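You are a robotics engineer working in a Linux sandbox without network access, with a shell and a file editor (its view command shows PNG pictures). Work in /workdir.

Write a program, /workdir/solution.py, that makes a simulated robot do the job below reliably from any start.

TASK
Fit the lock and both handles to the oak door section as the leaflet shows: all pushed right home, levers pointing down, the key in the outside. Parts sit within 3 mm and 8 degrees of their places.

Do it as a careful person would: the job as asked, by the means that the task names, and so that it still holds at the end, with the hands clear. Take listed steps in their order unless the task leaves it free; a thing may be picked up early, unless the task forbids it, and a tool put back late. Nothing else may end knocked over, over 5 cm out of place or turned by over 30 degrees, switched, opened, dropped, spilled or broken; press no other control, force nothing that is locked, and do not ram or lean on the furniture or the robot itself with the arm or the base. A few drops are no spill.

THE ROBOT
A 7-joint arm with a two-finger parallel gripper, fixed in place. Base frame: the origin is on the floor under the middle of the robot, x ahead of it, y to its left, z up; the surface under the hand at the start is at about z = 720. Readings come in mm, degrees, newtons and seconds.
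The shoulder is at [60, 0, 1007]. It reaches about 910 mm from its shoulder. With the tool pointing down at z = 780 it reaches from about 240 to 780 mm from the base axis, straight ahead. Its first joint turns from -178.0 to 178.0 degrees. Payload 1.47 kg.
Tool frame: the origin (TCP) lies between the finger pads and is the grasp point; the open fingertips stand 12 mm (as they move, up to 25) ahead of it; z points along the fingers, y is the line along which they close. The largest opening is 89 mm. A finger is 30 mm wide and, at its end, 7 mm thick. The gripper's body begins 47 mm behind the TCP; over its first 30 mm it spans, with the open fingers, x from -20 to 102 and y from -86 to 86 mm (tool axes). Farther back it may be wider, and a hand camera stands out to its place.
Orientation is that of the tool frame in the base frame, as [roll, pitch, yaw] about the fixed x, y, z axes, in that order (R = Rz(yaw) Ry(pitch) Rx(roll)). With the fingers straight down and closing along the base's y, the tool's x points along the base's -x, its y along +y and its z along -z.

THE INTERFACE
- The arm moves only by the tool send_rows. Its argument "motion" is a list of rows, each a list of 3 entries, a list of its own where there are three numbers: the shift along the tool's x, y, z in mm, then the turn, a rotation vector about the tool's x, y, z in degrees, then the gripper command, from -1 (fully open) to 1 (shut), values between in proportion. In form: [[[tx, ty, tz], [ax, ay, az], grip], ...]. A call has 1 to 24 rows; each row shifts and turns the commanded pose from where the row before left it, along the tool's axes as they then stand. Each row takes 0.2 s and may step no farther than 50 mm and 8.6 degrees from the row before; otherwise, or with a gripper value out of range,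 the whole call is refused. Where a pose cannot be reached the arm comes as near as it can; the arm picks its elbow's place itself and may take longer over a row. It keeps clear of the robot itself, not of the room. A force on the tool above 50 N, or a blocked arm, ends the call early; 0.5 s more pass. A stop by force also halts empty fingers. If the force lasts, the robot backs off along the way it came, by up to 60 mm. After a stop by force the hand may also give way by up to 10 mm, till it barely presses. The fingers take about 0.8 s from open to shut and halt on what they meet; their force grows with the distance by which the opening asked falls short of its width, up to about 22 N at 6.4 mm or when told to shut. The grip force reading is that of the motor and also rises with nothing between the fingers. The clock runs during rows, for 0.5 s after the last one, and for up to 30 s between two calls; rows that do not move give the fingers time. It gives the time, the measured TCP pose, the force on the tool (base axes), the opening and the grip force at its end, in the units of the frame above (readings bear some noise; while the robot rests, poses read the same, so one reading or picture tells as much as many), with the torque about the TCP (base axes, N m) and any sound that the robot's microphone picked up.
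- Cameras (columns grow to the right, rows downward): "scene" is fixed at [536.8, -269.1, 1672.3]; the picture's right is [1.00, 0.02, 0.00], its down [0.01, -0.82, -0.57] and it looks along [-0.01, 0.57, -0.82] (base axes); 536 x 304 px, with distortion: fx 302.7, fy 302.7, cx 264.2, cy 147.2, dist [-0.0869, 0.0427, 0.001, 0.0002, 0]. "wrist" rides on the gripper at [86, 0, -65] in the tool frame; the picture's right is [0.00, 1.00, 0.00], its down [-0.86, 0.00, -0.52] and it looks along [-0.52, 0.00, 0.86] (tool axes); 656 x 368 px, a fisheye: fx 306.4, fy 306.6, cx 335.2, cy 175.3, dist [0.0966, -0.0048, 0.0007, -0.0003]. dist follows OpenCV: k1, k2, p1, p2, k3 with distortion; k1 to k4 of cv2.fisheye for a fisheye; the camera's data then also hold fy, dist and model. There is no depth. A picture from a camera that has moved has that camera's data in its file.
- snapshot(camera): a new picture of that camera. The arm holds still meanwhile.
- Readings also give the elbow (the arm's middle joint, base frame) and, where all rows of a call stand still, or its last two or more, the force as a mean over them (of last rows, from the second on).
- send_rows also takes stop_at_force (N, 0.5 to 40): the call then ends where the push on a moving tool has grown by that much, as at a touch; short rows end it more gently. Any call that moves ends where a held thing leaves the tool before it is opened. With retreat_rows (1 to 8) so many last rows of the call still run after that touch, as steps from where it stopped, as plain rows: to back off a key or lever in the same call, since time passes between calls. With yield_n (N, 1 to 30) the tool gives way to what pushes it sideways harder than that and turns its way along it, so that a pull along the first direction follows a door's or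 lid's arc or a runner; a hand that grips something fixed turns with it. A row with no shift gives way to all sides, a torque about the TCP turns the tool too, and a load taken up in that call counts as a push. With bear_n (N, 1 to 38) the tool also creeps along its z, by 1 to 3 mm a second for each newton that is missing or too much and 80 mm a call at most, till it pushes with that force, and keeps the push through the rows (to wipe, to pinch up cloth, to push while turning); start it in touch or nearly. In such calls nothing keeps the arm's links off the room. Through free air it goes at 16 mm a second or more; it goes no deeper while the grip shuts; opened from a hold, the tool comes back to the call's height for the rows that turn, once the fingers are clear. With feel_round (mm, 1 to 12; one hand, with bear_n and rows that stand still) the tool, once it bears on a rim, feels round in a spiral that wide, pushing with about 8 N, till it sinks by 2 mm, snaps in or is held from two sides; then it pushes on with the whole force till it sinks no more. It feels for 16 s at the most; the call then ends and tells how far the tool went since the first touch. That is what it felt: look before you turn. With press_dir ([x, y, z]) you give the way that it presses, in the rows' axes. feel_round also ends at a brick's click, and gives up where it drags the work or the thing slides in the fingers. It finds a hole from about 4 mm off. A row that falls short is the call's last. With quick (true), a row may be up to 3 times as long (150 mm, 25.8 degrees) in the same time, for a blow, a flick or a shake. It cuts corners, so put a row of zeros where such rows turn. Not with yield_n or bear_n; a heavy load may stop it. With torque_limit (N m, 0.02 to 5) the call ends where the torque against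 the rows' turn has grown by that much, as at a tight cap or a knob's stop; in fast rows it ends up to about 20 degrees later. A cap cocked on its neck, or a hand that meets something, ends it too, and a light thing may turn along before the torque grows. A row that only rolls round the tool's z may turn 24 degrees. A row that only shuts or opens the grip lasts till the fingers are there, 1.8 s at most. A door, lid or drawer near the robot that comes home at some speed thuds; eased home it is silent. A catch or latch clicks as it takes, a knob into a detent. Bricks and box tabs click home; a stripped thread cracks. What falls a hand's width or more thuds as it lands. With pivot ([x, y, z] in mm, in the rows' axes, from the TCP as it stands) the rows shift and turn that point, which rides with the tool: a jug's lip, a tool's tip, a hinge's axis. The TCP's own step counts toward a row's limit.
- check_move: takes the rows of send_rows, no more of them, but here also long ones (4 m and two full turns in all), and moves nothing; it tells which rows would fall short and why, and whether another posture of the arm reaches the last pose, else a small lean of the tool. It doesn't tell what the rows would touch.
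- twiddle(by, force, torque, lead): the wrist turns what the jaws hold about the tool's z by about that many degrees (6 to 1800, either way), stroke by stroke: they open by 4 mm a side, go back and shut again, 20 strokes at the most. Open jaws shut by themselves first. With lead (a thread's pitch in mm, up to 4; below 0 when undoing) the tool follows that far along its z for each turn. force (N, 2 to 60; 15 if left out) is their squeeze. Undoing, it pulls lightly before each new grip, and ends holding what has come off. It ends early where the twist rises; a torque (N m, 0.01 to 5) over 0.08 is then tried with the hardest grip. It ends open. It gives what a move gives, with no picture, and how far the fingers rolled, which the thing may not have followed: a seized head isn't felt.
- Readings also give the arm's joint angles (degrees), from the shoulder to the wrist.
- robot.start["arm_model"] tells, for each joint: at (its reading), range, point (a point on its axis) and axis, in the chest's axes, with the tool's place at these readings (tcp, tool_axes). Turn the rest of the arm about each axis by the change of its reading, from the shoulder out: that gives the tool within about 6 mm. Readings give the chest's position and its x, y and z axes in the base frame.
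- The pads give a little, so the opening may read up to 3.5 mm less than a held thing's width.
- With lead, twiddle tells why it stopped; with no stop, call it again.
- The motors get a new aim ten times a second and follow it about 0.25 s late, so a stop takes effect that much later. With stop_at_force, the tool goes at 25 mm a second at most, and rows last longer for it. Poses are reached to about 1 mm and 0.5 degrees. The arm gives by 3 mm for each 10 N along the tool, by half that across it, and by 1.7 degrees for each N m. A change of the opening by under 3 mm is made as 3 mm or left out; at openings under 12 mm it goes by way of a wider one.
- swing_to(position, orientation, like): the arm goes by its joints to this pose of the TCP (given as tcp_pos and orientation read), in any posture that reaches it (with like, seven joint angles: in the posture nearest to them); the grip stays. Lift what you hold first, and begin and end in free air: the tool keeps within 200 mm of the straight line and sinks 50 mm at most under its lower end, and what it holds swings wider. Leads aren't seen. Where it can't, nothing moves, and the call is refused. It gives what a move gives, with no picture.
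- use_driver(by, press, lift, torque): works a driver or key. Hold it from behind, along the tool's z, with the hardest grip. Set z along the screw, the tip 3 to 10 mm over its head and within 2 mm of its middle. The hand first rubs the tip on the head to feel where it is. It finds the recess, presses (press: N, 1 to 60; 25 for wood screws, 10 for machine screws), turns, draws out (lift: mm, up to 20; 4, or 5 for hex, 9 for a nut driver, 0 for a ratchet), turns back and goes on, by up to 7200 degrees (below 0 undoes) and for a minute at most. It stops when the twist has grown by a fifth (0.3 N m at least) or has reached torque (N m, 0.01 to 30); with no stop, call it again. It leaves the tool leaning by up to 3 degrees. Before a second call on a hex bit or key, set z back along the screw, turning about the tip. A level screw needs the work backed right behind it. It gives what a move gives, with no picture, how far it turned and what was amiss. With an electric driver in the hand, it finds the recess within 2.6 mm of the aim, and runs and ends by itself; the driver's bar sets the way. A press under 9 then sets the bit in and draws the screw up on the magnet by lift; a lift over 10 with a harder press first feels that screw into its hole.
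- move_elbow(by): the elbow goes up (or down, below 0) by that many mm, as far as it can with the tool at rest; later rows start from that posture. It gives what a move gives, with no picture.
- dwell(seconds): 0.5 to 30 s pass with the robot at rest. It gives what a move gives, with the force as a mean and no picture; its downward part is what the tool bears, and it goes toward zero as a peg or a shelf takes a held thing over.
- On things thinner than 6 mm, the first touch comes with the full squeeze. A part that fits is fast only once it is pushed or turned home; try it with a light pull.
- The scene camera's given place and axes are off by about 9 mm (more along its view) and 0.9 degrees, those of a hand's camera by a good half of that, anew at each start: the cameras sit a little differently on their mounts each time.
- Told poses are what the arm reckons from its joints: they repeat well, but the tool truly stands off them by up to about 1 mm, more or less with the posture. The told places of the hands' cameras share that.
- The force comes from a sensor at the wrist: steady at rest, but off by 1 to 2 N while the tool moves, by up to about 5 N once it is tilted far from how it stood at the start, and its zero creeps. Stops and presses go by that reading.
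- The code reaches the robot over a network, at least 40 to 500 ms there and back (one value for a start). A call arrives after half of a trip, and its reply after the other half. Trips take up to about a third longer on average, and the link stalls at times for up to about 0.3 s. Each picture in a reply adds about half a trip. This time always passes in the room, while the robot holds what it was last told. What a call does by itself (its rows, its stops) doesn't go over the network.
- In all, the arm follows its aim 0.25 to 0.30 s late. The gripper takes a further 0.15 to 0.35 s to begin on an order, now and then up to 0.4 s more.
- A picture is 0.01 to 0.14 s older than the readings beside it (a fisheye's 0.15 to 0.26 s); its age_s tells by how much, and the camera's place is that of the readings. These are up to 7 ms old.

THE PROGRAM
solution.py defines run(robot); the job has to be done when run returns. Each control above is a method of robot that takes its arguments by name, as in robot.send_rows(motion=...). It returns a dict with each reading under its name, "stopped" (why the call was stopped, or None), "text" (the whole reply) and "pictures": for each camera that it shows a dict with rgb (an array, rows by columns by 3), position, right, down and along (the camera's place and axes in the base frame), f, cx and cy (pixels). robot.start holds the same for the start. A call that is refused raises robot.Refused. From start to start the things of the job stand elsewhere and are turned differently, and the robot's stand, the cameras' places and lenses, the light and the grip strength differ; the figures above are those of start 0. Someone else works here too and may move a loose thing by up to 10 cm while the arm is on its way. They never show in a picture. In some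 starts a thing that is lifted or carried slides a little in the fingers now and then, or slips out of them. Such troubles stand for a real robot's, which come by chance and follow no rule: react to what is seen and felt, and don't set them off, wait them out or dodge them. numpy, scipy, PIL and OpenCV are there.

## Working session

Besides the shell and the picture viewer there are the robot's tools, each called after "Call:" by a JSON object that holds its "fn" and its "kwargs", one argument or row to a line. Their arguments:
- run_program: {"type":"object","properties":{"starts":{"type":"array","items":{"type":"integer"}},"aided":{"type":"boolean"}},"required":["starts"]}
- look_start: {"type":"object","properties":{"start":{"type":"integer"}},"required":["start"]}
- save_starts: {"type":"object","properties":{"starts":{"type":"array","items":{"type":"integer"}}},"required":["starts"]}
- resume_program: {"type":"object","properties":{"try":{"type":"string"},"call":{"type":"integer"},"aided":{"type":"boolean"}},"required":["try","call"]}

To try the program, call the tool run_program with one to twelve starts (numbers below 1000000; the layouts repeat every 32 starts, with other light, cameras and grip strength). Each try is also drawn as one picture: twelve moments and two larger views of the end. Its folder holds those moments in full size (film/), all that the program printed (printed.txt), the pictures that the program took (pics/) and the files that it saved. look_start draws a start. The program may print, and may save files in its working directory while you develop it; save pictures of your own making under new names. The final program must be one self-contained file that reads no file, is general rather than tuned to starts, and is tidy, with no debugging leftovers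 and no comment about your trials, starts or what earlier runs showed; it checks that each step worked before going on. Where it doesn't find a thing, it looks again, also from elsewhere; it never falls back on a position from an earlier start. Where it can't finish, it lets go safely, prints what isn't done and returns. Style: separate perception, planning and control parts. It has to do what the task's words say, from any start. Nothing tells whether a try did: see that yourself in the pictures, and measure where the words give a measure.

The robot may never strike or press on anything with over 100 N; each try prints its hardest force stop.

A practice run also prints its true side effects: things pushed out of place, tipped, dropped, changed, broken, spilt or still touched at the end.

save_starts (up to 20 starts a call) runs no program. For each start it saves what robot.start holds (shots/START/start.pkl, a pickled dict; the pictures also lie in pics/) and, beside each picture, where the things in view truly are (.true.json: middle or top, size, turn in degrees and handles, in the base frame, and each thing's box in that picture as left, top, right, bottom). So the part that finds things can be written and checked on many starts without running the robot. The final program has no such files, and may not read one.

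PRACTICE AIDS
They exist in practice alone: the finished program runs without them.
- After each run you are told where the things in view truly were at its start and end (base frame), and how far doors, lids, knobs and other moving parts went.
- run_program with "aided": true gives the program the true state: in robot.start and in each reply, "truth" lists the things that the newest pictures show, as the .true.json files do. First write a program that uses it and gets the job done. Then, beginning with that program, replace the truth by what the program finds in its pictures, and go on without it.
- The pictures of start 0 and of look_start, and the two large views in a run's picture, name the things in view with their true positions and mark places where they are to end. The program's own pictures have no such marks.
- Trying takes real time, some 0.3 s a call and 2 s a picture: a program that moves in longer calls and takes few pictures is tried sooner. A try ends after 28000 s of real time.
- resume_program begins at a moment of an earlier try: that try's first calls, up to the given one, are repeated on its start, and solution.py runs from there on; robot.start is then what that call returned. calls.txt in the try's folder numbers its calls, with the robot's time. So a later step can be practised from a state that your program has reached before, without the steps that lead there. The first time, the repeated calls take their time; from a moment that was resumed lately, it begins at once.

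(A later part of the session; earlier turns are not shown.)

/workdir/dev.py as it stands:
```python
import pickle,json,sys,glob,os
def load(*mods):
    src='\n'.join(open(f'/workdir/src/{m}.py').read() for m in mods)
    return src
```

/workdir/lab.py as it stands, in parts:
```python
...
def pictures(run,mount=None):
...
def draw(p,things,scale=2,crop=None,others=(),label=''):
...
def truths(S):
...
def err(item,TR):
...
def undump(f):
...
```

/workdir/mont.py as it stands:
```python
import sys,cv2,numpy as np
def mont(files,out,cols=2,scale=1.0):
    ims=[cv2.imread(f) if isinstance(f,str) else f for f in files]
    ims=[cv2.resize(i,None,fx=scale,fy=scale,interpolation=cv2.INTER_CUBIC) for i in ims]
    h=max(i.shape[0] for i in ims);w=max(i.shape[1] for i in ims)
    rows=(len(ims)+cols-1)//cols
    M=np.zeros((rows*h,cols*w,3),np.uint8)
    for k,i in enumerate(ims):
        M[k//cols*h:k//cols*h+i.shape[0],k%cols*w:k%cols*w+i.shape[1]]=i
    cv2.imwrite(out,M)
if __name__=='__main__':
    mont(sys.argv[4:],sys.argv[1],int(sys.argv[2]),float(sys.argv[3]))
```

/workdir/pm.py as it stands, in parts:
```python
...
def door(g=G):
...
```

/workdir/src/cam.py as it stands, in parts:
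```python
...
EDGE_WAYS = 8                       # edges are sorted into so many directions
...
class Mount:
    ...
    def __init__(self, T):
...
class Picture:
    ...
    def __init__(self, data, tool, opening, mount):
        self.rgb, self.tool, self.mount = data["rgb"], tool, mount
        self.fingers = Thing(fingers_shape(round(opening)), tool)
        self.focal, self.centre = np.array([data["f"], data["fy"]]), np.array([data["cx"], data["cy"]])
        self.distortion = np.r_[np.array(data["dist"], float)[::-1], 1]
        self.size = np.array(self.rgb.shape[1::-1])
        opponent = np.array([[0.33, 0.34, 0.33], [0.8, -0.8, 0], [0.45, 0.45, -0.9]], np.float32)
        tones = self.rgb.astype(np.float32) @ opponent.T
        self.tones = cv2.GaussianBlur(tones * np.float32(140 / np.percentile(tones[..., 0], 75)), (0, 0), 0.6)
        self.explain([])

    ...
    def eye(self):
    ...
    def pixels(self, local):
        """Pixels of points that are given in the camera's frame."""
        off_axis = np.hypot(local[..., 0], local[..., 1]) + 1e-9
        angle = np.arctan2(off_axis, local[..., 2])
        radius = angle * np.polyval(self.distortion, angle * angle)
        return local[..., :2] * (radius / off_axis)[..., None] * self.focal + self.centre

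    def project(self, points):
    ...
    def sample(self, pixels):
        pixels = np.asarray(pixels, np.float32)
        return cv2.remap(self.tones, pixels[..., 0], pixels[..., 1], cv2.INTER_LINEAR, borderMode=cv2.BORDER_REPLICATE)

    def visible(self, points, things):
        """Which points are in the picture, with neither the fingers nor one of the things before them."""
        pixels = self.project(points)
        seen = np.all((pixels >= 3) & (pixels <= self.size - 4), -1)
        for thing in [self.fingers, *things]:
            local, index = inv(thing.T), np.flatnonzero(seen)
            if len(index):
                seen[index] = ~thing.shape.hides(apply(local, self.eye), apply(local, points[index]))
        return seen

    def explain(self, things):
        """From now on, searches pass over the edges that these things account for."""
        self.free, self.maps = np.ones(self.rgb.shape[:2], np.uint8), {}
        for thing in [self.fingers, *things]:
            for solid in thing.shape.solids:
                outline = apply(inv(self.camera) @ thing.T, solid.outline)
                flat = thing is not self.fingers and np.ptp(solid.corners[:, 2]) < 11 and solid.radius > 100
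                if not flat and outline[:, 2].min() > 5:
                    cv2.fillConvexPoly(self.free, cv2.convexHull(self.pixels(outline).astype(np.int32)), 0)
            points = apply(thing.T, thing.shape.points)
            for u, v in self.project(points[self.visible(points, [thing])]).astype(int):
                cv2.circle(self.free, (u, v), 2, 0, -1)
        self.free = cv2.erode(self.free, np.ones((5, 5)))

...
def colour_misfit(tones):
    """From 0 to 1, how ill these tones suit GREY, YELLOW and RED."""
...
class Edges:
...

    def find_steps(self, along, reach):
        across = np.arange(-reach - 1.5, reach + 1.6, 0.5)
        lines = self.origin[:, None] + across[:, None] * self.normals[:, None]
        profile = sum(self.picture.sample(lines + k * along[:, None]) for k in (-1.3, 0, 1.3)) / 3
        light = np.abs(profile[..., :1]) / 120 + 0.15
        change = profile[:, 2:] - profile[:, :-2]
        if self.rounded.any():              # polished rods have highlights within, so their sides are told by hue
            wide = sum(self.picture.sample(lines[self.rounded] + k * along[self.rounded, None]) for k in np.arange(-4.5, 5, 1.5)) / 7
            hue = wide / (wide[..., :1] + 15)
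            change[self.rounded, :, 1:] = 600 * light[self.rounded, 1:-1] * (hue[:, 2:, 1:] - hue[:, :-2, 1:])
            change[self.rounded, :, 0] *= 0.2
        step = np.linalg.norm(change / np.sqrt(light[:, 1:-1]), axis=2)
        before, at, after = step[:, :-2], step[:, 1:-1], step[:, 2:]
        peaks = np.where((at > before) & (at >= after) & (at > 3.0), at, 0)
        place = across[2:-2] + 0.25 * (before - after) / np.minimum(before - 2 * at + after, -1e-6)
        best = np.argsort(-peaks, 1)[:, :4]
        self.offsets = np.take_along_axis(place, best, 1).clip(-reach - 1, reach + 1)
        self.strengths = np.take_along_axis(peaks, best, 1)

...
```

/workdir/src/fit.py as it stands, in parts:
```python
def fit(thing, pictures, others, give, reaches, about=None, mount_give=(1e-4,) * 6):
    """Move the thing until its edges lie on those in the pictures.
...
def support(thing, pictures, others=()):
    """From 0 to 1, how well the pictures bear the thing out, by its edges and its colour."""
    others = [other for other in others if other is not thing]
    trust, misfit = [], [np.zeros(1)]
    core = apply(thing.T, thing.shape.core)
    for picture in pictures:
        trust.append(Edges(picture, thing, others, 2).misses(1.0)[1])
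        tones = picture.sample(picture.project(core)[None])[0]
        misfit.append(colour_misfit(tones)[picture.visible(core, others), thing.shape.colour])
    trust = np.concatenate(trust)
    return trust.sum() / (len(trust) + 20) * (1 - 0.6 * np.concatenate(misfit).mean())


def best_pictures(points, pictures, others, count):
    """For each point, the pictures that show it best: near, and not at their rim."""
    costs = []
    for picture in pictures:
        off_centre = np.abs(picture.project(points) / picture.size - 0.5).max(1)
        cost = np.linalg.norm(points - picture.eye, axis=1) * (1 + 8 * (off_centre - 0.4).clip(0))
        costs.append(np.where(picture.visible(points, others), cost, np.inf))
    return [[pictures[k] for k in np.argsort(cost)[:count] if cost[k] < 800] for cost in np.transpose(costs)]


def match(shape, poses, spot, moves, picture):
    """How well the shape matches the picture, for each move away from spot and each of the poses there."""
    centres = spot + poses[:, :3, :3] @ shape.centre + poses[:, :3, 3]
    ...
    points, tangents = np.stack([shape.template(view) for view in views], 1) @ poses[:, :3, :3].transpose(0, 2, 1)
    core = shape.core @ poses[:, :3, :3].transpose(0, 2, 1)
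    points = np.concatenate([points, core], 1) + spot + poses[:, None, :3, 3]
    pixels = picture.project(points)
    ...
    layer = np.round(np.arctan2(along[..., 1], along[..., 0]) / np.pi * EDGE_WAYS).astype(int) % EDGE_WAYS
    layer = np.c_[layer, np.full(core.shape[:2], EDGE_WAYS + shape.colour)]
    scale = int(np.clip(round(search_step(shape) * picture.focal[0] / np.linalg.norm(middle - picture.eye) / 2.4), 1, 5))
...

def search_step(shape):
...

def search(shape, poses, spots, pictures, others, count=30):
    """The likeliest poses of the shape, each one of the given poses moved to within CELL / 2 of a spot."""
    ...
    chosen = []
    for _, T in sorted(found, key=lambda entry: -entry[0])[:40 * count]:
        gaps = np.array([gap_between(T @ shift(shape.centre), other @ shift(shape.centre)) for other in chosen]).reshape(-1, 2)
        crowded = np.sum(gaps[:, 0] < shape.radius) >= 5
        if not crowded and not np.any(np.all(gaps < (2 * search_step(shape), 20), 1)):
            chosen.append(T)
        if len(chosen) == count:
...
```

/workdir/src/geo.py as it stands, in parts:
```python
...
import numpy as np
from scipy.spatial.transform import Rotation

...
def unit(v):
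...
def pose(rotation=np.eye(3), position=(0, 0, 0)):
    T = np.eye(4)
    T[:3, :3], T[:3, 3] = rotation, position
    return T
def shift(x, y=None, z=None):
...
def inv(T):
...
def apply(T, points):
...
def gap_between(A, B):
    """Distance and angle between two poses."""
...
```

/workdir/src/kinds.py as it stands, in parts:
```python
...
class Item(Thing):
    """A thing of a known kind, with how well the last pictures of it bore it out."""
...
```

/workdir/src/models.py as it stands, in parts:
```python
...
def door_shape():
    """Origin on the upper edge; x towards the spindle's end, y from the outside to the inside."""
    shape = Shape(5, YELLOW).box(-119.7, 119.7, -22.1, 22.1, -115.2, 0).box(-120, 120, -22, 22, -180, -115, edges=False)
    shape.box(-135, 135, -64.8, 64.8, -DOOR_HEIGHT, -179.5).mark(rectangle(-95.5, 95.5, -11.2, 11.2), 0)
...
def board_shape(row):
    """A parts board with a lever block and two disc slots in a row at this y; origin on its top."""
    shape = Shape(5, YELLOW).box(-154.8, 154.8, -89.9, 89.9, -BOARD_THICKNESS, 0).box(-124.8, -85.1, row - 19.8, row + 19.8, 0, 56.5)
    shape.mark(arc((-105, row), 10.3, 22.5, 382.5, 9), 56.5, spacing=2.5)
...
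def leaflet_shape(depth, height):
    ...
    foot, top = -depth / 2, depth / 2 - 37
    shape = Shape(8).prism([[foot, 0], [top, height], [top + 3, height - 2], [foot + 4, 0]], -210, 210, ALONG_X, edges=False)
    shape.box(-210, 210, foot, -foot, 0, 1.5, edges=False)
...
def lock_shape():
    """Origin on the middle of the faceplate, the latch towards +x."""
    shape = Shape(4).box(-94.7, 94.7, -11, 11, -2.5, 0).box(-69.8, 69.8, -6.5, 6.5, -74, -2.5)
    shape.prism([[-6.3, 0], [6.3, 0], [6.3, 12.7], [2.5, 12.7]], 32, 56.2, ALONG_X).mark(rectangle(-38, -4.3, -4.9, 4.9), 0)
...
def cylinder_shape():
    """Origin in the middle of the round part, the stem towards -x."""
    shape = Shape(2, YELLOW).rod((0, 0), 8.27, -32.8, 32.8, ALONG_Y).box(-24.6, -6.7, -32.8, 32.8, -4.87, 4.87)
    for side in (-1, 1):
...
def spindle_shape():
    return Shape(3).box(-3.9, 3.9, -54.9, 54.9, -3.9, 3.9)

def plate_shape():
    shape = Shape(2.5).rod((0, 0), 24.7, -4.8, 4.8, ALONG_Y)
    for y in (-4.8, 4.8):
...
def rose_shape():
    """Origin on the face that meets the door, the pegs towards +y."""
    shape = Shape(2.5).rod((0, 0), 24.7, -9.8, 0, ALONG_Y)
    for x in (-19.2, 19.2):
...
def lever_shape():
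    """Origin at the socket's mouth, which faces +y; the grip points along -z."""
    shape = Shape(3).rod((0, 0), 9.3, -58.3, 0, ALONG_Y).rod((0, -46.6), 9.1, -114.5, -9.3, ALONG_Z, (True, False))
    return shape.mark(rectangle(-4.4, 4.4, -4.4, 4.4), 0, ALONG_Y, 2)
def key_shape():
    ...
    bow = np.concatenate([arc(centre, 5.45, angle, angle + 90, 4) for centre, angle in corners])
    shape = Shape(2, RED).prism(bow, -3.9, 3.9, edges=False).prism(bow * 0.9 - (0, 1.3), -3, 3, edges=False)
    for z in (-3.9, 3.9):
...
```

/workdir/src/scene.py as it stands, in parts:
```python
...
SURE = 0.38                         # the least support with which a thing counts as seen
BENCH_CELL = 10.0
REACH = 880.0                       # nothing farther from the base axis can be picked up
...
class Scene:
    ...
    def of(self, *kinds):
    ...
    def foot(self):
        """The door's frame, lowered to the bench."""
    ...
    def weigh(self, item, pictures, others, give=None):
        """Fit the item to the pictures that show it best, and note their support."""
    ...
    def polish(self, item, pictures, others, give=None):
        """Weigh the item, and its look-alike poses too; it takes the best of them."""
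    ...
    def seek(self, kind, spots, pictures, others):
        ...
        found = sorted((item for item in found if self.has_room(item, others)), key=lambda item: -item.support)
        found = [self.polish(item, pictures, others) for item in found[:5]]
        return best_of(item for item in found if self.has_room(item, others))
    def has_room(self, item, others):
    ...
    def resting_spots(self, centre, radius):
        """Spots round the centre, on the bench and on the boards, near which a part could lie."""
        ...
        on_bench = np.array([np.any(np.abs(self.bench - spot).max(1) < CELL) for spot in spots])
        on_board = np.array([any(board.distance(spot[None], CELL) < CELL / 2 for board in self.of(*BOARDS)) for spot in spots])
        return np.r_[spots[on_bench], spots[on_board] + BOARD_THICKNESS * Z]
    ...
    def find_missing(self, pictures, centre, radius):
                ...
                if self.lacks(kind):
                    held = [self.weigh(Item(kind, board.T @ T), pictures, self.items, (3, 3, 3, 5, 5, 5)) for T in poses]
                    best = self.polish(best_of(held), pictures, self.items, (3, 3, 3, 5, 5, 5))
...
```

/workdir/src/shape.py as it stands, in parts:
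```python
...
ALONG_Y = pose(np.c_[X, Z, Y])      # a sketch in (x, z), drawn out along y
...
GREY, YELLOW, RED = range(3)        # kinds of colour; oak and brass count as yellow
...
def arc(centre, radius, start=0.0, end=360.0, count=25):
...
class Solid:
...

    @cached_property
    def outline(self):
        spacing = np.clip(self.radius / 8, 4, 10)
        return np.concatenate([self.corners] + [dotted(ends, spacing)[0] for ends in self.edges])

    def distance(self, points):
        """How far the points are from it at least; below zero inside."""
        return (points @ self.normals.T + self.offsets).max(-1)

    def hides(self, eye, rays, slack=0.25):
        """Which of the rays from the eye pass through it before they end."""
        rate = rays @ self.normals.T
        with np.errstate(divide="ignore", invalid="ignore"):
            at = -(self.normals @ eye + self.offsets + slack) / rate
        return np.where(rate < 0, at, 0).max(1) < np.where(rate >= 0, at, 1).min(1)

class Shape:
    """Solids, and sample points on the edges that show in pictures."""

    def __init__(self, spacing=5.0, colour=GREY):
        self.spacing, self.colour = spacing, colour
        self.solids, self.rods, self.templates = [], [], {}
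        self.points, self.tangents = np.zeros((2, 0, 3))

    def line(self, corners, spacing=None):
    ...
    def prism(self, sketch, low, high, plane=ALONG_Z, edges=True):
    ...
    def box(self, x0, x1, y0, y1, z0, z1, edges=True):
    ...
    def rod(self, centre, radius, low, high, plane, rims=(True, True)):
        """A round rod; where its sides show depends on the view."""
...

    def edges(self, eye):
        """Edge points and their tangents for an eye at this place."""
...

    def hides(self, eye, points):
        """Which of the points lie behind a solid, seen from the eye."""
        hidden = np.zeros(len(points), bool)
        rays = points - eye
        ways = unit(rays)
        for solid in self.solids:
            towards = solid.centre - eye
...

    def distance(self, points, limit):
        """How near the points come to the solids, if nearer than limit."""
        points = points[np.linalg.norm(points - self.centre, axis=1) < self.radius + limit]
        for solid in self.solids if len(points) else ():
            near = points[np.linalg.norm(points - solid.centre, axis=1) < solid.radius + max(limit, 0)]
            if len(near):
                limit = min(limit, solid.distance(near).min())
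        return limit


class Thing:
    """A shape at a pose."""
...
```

```bash
cd /workdir && export OMP_NUM_THREADS=1 && python3 - <<'E'
s=open('src/shape.py').read()
old=s[s.index("        hidden = np.zeros(len(points), bool)"):s.index("    def distance(self, points, limit):\n        \"\"\"How near")]
new='''        hidden, rays = np.zeros(len(points), bool), points - eye
        towards = self.spheres[:, :3] - eye
        near = (unit(rays) @ towards.T) ** 2 > (towards ** 2).sum(1) - self.spheres[:, 3] ** 2
        for k in np.flatnonzero(near.any(0)):
            hidden[near[:, k]] |= self.solids[k].hides(eye, rays[near[:, k]])
        return hidden

'''
s=s.replace(old,new)
s=s.replace('''    @cached_property
    def core(self):''','''    @cached_property
    def spheres(self):
        return np.array([[*solid.centre, solid.radius] for solid in self.solids])

    @cached_property
    def core(self):''')
old=s[s.index("        points = points[np.linalg.norm(points - self.centre, axis=1) < self.radius + limit]"):s.index("class Thing:")]
new='''        points = points[np.linalg.norm(points - self.centre, axis=1) < self.radius + limit]
        near = cdist(points, self.spheres[:, :3]) < self.spheres[:, 3] + max(limit, 0)
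        return min([limit] + [self.solids[k].distance(points[near[:, k]]).min() for k in np.flatnonzero(near.any(0))])


'''
s=s.replace(old,new)
s=s.replace("return np.where(rate < 0, at, 0).max(1) < np.where(rate >= 0, at, 1).min(1)","return np.where(rate < 0, at, 0).max(0) < np.where(rate >= 0, at, 1).min(0)").replace("rate = rays @ self.normals.T","rate = self.normals @ rays.T").replace("at = -(self.normals @ eye + self.offsets + slack) / rate","at = -(self.normals @ eye + self.offsets + slack)[:, None] / rate")
s=s.replace("return (points @ self.normals.T + self.offsets).max(-1)","return (self.normals @ points.T + self.offsets[:, None]).max(0)")
s=s.replace('''    def distance(self, points, limit):
        return self.shape.distance(apply(inv''','''    def hides(self, eye, points):
        local = inv(self.T)
        return self.shape.hides(apply(local, eye), apply(local, points))

    def distance(self, points, limit):
        return self.shape.distance(apply(inv''')
open('src/shape.py','w').write(s)
s=open('src/geo.py').read().replace("from scipy.spatial.transform","from scipy.spatial.distance import cdist\nfrom scipy.spatial.transform")
s=s.replace('''    T = np.eye(4)
    T[:3, :3], T[:3, 3] = rotation, position''','''    T = np.zeros((4, 4))
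    T[:3, :3], T[:3, 3], T[3, 3] = rotation, position, 1''')
open('src/geo.py','w').write(s)
s=open('src/cam.py').read()
old=s[s.index("        for thing in [self.fingers, *things]:\n            local, index"):s.index("    def explain(")]
new='''        things, eye = [self.fingers, *things], self.eye
        towards = np.array([thing.centre for thing in things]) - eye
        near = (unit(points[seen] - eye) @ towards.T) ** 2 > (towards ** 2).sum(1) - [thing.shape.radius ** 2 for thing in things]
        for thing in itertools.compress(things, near.any(0)):
            seen[seen] = ~thing.hides(eye, points[seen])
        return seen

'''
s=s.replace(old,new)
s=s.replace('''        radius = angle * np.polyval(self.distortion, angle * angle)
''','''        (k1, k2, k3, k4), square = self.distortion, angle * angle
        radius = angle * (1 + square * (k1 + square * (k2 + square * (k3 + square * k4))))
''').replace('np.r_[np.array(data["dist"], float)[::-1], 1]','[float(k) for k in data["dist"]]')
old=s[s.index("        profile = sum(self.picture.sample(lines + k"):s.index("        light = np.abs")]
s=s.replace(old,"        profile = self.smeared(lines, along, (-1.3, 0, 1.3))\n")
s=s.replace("wide = sum(self.picture.sample(lines[self.rounded] + k * along[self.rounded, None]) for k in np.arange(-4.5, 5, 1.5)) / 7","wide = self.smeared(lines[self.rounded], along[self.rounded], np.arange(-4.5, 5, 1.5))")
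s=s.replace('''    def find_steps(self''','''    def smeared(self, lines, along, shifts):
        """The mean tones on these lines of pixels as they are shifted along the edge."""
        pixels = lines + np.reshape(shifts, (-1, 1, 1, 1)) * along[:, None]
        return self.picture.sample(pixels.reshape(-1, *lines.shape[1:])).reshape(*pixels.shape[:3], 3).mean(0)

    def find_steps(self''')
s=s.replace("        return cv2.remap(self.tones, pixels[..., 0], pixels[..., 1], cv2.INTER_LINEAR, borderMode=cv2.BORDER_REPLICATE)","        return cv2.remap(self.tones, pixels, None, cv2.INTER_LINEAR, borderMode=cv2.BORDER_REPLICATE)").replace("np.asarray(pixels, np.float32)","np.ascontiguousarray(pixels, np.float32)")
open('src/cam.py','w').write(s)
E
cat > t32.py <<'E'
from lab import *
run,kind=sys.argv[1],eval(sys.argv[2])
sc,M=undump(f'runs/{run}/scene.pkl'); P,S=pictures(run,M); TR=truths(S); O=[i for i in sc.items if i.kind not in (ROSE,) and err(i,TR)<6]
for p in P: p.explain(O)
t0=time.time(); C=search(kind.shape,kind.rests,sc.resting_spots(sc.door.centre,600),P,O); t1=time.time()
for T in C:
    i=Item(kind,T); e0=err(i,TR); sc.weigh(i,P,O); print('%.0f>%.0f s%.2f %s'%(e0,err(i,TR),i.support,'' if sc.has_room(i,O) else 'X'),end=' | ')
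print(t1-t0,time.time()-t1)
E
python3 t32.py 020_start2 LEVER
```

```text
9>9 s0.00 X | 9>9 s0.00 X | 13>12 s0.29 X | 38>35 s0.45  | 38>35 s0.40  | 400>404 s0.31 X | 283>280 s0.27  | 54>54 s0.00 X | 395>400 s0.30 X | 401>409 s0.29 X | 302>305 s0.28 X | 194>193 s0.28 X | 356>348 s0.26 X | 374>373 s0.26 X | 302>301 s0.25  | 196>198 s0.27 X | 432>435 s0.19 X | 189>190 s0.27 X | 416>412 s0.32 X | 325>330 s0.35  | 253>253 s0.29  | 396>400 s0.29 X | 357>357 s0.29 X | 396>399 s0.34 X | 250>252 s0.29  | 411>411 s0.29 X | 283>279 s0.27  | 341>344 s0.27 X | 95>94 s0.19  | 357>351 s0.33 X | 3.3604559898376465 1.6237390041351318
```

```bash
cd /workdir && export OMP_NUM_THREADS=1 && python3 - <<'E'
s=open('src/fit.py').read()
s=s.replace("picture.visible(points, others), cost","picture.visible(points + 12 * Z, others), cost")
open('src/fit.py','w').write(s)
s=open('src/scene.py').read()
s=s.replace("for board in self.of(*BOARDS)) for spot in spots])","for board in self.of(DOOR, *BOARDS)) for spot in spots])")
s=s.replace("found = [self.polish(item, pictures, others) for item in found[:5]]","found = [self.polish(item, pictures, others) for item in found[:4] if item.support > found[0].support - 0.1]")
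open('src/scene.py','w').write(s)
E
(timeout 570 python3 t27.py 019_start3 020_start0 020_start1 020_start11 020_start5 > v/1.txt & timeout 570 python3 t27.py 020_start2 020_start21 020_start23 020_start25  > v/2.txt; wait); cat v/1.txt v/2.txt
```

```text
start3 door 0.57 0.79 y-0 t7+61 lock 0.68/1 spin 0.69/4 leve 0.52/1 leve 0.52/1 rose 0.68/1 rose 0.57/1 N 15
start0 door 0.59 0.72 y45 t7+64 lock 0.65/1 spin 0.68/4 leve 0.52/1 leve 0.44/1 rose 0.52/1 rose 0.53/1 N 15
start1 door 0.76 0.79 y45 t9+62 leve 0.57/3 spin 0.67/1 lock 0.60/1 leve 0.57/1 rose 0.82/1 rose 0.56/2 N 15
start11 door 0.59 0.71 y0 t6+69 spin 0.61/5 lock 0.65/1 leve 0.52/1 leve 0.47/2 rose 0.60/1 rose 0.57/3 N 15
start5 door 0.67 0.75 y45 t7+60 lock 0.67/1 spin 0.64/5 leve 0.62/2 leve 0.52/1 rose 0.66/2 rose 0.48/1 N 15
start2 door 0.54 0.70 y45 t7+62 spin 0.71/1 lock 0.70/2 leve 0.59/1 leve 0.47/1 rose 0.64/1 rose 0.51/1 N 15
start21 door 0.63 0.72 y0 t7+63 spin 0.63/2 lock 0.58/2 leve 0.54/2 leve 0.47/2 rose 0.53/2 rose 0.35/2 N 15
start23 door 0.50 0.69 y45 t7+69 spin 0.63/2 leve 0.49/2 leve 0.41/4 rose 0.58/2 rose 0.58/1 N 14
start25 door 0.67 0.74 y-0 t5+65 spin 0.69/1 lock 0.64/1 leve 0.53/0 leve 0.49/2 rose 0.70/1 rose 0.48/1 N 15
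```

```bash
cd /workdir && export OMP_NUM_THREADS=1 && python3 t32.py 020_start23 LOCK; python3 - <<'E'
from lab import *
for run in "019_start3 020_start0 020_start1 020_start11 020_start5 020_start2".split():
    sc,M=undump(f'runs/{run}/scene.pkl'); P,S=pictures(run,M); TR=truths(S); b=sc.of(BOARDS[1])[0]; i=sc.of(SPINDLE)[0]
    x=[t for t in TR if 'spindle' in t['name']][0]; print(apply(inv(b.T),x['centre']),apply(inv(b.T),i.centre),x['size'])
E
```

```text
479>497 s0.32 X | 479>497 s0.34 X | 350>375 s0.30 X | 632>646 s0.25 X | 729>747 s0.30 X | 420>442 s0.33 X | 549>558 s0.37 X | 383>400 s0.32 X | 754>759 s0.20 X | 499>515 s0.35 X | 284>290 s0.24 X | 92>96 s0.16 X | 754>759 s0.17 X | 350>379 s0.33 X | 530>550 s0.35 X | 632>637 s0.24 X | 809>804 s0.22 X | 650>646 s0.28 X | 309>321 s0.27 X | 714>720 s0.21 X | 760>772 s0.20 X | 334>351 s0.27 X | 292>298 s0.28 X | 650>646 s0.28 X | 729>749 s0.30 X | 292>297 s0.27 X | 92>95 s0.21 X | 760>773 s0.17 X | 729>752 s0.25 X | 278>296 s0.48 X | 4.599649906158447 2.1065711975097656
[115.31 -29.52  19.43] [115.7  -31.95  16.05] [110.0, 8.0, 8.0]
[114.86 -29.72  18.92] [115.35 -31.87  15.96] [110.0, 8.0, 8.0]
[114.13 -30.12  19.25] [115.29 -29.84  18.5 ] [110.0, 8.0, 8.0]
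[114.57 -29.81  18.9 ] [115.05 -32.17  14.75] [110.0, 8.0, 8.0]
[116.16 -29.2   19.53] [115.78 -31.09  15.22] [110.0, 8.0, 8.0]
[114.56 -29.89  18.87] [115.49 -30.2   18.38] [110.0, 8.0, 8.0]
```

```bash
cd /workdir && export OMP_NUM_THREADS=1 && python3 - <<'E'
s=open('src/cam.py').read()
s=s.replace('''                flat = thing is not self.fingers and np.ptp(solid.corners[:, 2]) < 11 and solid.radius > 100
                if not flat and''','''                backdrop = thing.shape.radius > 150 and np.ptp(solid.corners[:, 2]) < 30     # parts may stand before it
                if not backdrop and''')
open('src/cam.py','w').write(s)
s=open('src/shape.py').read()
old=s[s.index("    @cached_property\n    def core(self):"):s.index("    def edges(self, eye):")]
s=s.replace(old,"")
s=s.replace('''    def __init__(self, spacing=5.0, colour=GREY):
        self.spacing, self.colour = spacing, colour
        self.solids, self.rods, self.templates = [], [], {}
        self.points, self.tangents = np.zeros((2, 0, 3))
''','''    def __init__(self, spacing=5.0):
        self.spacing, self.solids, self.rods, self.templates = spacing, [], [], {}
        self.points, self.tangents, self.probes = np.zeros((3, 0, 3))
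        self.colours = np.zeros(0, int)

    def tint(self, colour, start, end, count=8):
        """A row of points that show this colour from any side."""
        self.probes, self.colours = np.r_[self.probes, np.linspace(start, end, count)], np.r_[self.colours, [colour] * count]
        return self
''')
open('src/shape.py','w').write(s)
s=open('src/fit.py').read()
s=s.replace("core = apply(thing.T, thing.shape.core)","probes = apply(thing.T, thing.shape.probes)").replace("picture.project(core)","picture.project(probes)")
s=s.replace("misfit.append(colour_misfit(tones)[picture.visible(core, others), thing.shape.colour])","misfit.append(colour_misfit(tones)[range(len(probes)), thing.shape.colours][picture.visible(probes, others)])")
s=s.replace("core = shape.core @ poses","probes = shape.probes @ poses").replace("[points, core]","[points, probes]").replace("np.full(core.shape[:2], EDGE_WAYS + shape.colour)","np.tile(EDGE_WAYS + shape.colours, (len(poses), 1))")
s=s.replace("def search(shape, poses, spots, pictures, others, count=30):","def search(shape, poses, spots, pictures, others, count=24):")
s=s.replace('''        if not crowded and not np.any(np.all(gaps < (2 * search_step(shape), 20), 1)):
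''','''        alike = np.any(np.all(gaps < (2 * search_step(shape), 20), 1))
        if not crowded and not alike and all(other.distance(apply(T, shape.outline), 0) > -9 for other in others):
''')
s=s.replace("[:40 * count]:","[:60 * count]:")
s=s.replace('''        gaps = np.array([gap_between(T @ shift(shape.centre), other @ shift(shape.centre)) for other in chosen]).reshape(-1, 2)
        crowded = np.sum(gaps[:, 0] < shape.radius) >= 5
        alike = np.any(np.all(gaps < (2 * search_step(shape), 20), 1))
''','''        steps = (inv(T) @ np.array(chosen).reshape(-1, 4, 4))[:, :3]
        gaps = np.linalg.norm(steps @ np.r_[shape.centre, 1] - shape.centre, axis=1)
        crowded = np.sum(gaps < shape.radius) >= 5
        alike = np.any((gaps < 2 * search_step(shape)) & (np.trace(steps, axis1=1, axis2=2) > 2.88))
''')
open('src/fit.py','w').write(s)
s=open('src/models.py').read()
s=s.replace("Shape(5, YELLOW).box(-119.7","Shape(5).tint(YELLOW, (-110, 0, -20), (110, 0, -20), 16)\n    shape.box(-119.7")
s=s.replace("Shape(5, YELLOW).box(-154.8","Shape(5).tint(YELLOW, (-140, 0, 0), (140, 0, 0)).tint(YELLOW, (-60, -80, 0), (-60, 80, 0))\n    shape.box(-154.8")
s=s.replace("Shape(8).prism(","Shape(8).tint(GREY, (-200, 0, 1), (200, 0, 1))\n    shape.prism(")
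s=s.replace("Shape(4).box(-94.7","Shape(4).tint(GREY, (-76, 0, -1), (-46, 0, -1), 5).tint(GREY, (4, 0, -1), (22, 0, -1), 5).tint(GREY, (66, 0, -1), (76, 0, -1), 2)\n    shape.tint(YELLOW, (38, 1, 5), (50, 1, 5), 6).box(-94.7")
s=s.replace("Shape(2, YELLOW).rod(","Shape(2).tint(YELLOW, (-12, -25, 0), (-12, 25, 0), 16)\n    shape.rod(")
s=s.replace("Shape(3).box(-3.9","Shape(3).tint(GREY, (0, -48, 0), (0, 48, 0), 12).box(-3.9")
s=s.replace("Shape(2.5).rod((0, 0), 24.7, -4.8, 4.8, ALONG_Y)","Shape(2.5).tint(GREY, (-12, 0, 15), (12, 0, 15), 6).tint(GREY, (-12, 0, -15), (12, 0, -15), 6)\n    shape.rod((0, 0), 24.7, -4.8, 4.8, ALONG_Y)")
s=s.replace("Shape(2.5).rod((0, 0), 24.7, -9.8, 0, ALONG_Y)","Shape(2.5).tint(GREY, (-12, -5, 15), (12, -5, 15), 6).tint(GREY, (-12, -5, -15), (12, -5, -15), 6)\n    shape.rod((0, 0), 24.7, -9.8, 0, ALONG_Y)")
s=s.replace("Shape(3).rod((0, 0), 9.3","Shape(3).tint(GREY, (0, -6, 0), (0, -50, 0), 5).tint(GREY, (0, -46.6, -12), (0, -46.6, -108), 10)\n    shape.rod((0, 0), 9.3")
s=s.replace("Shape(2, RED).prism(bow, -3.9, 3.9, edges=False).prism(bow * 0.9 - (0, 1.3), -3, 3, edges=False)","Shape(2).tint(RED, (-7, -6, 0), (-7, -21, 0)).tint(RED, (7, -6, 0), (7, -21, 0)).prism(bow, -3.9, 3.9, edges=False)")
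open('src/models.py','w').write(s)
s=open('src/scene.py').read()
s=s.replace("(3, 3, 3, 5, 5, 5)","SEATED").replace("BENCH_CELL = 10.0","SEATED = (2, 2, 0.4, 3, 3, 4)        # how far a part in a holder may be from where the holder has it\nBENCH_CELL = 10.0")
open('src/scene.py','w').write(s)
E
(timeout 570 python3 t27.py 019_start3 020_start0 020_start1 020_start11 020_start5 > v/1.txt & timeout 570 python3 t27.py 020_start2 020_start21 020_start23 020_start25  > v/2.txt; wait); cat v/1.txt v/2.txt
```

```text
start3 door 0.53 0.78 y-0 t6+58 lock 0.75/1 spin 0.70/3 leve 0.52/1 leve 0.52/1 rose 0.68/1 rose 0.57/1 N 15
start0 door 0.57 0.70 y45 t5+60 lock 0.69/1 spin 0.68/2 leve 0.52/1 leve 0.44/1 rose 0.53/1 rose 0.53/1 N 15
start1 door 0.76 0.79 y45 t8+58 leve 0.55/3 spin 0.67/2 lock 0.65/1 leve 0.58/1 rose 0.82/1 rose 0.56/2 N 15
start11 door 0.59 0.72 y0 t7+67 spin 0.61/2 lock 0.60/1 leve 0.52/1 leve 0.47/2 rose 0.60/1 rose 0.58/3 N 15
start5 door 0.63 0.69 y45 t6+56 lock 0.73/1 spin 0.63/5 leve 0.63/2 leve 0.52/1 rose 0.66/2 rose 0.48/1 N 15
start2 door 0.55 0.62 y45 t6+61 spin 0.71/1 lock 0.71/2 leve 0.59/1 leve 0.47/1 rose 0.64/1 rose 0.51/1 N 15
start21 door 0.63 0.72 y0 t7+59 spin 0.63/2 lock 0.56/2 leve 0.54/2 leve 0.47/2 rose 0.51/2 rose 0.35/2 N 15
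start23 door 0.50 0.69 y45 t6+66 spin 0.64/2 lock 0.76/2 leve 0.50/2 leve 0.41/4 rose 0.59/2 rose 0.56/1 N 15
start25 door 0.69 0.74 y-0 t6+62 spin 0.69/1 lock 0.73/1 leve 0.53/0 leve 0.49/2 rose 0.70/1 rose 0.48/2 N 15
```

```bash
cd /workdir && export OMP_NUM_THREADS=1 && df -h . | tail -1; ls runs/020_start0/pics | head -6; head -8 runs/020_start0/calls.txt; python3 - <<'E'
from lab import *
rows=[]
for run,idx in (('019_start3',(3,9,10,0)),('020_start0',(3,10))):
    sc,M=undump(f'runs/{run}/scene.pkl'); P,S=pictures(run,M)
    loc=apply(inv(sc.foot),sc.bench); print(loc.min(0),loc.max(0),sc.foot[:3,3])
    for i in idx:
        p=P[i]; im=draw(p,[],1.4)
        for y in (-500,-550,-600):
          for x in (0,100,200):
            pts=apply(sc.foot,[(x,y,z) for z in range(0,300,10)])
            u=p.project(pts)*1.4; cv2.polylines(im,[u.astype(np.int32)],False,{-500:(0,0,255),-550:(0,255,0),-600:(255,0,0)}[y],1); cv2.putText(im,f'{x}',tuple(u[0].astype(int)),0,0.4,(255,255,255),1)
        for r in (65,130,190):
            u=p.project(np.c_[arc((60,0),r),np.full(25,740)])*1.4; cv2.polylines(im,[u.astype(np.int32)],False,(0,255,255),1)
        rows.append(im)
mont(rows,'v/a.png',2)
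E
```

```text
/dev/vda        252G  1.9G   80G   3% /
000_scene.json
000_scene.png
000_wrist.json
000_wrist.png
003_wrist.json
003_wrist.png
1 3.2 s swing_to
2 4.1 s send_rows
3 4.3 s snapshot
4 6.7 s swing_to
5 8.4 s send_rows
6 8.6 s snapshot
7 11.1 s swing_to
8 12.8 s send_rows
[-240. -450.   -0.] [700. 700.   0.] [470.34 -55.38 719.75]
[-240. -450.   -0.] [700. 700.   0.] [477.29 328.59 720.28]
```

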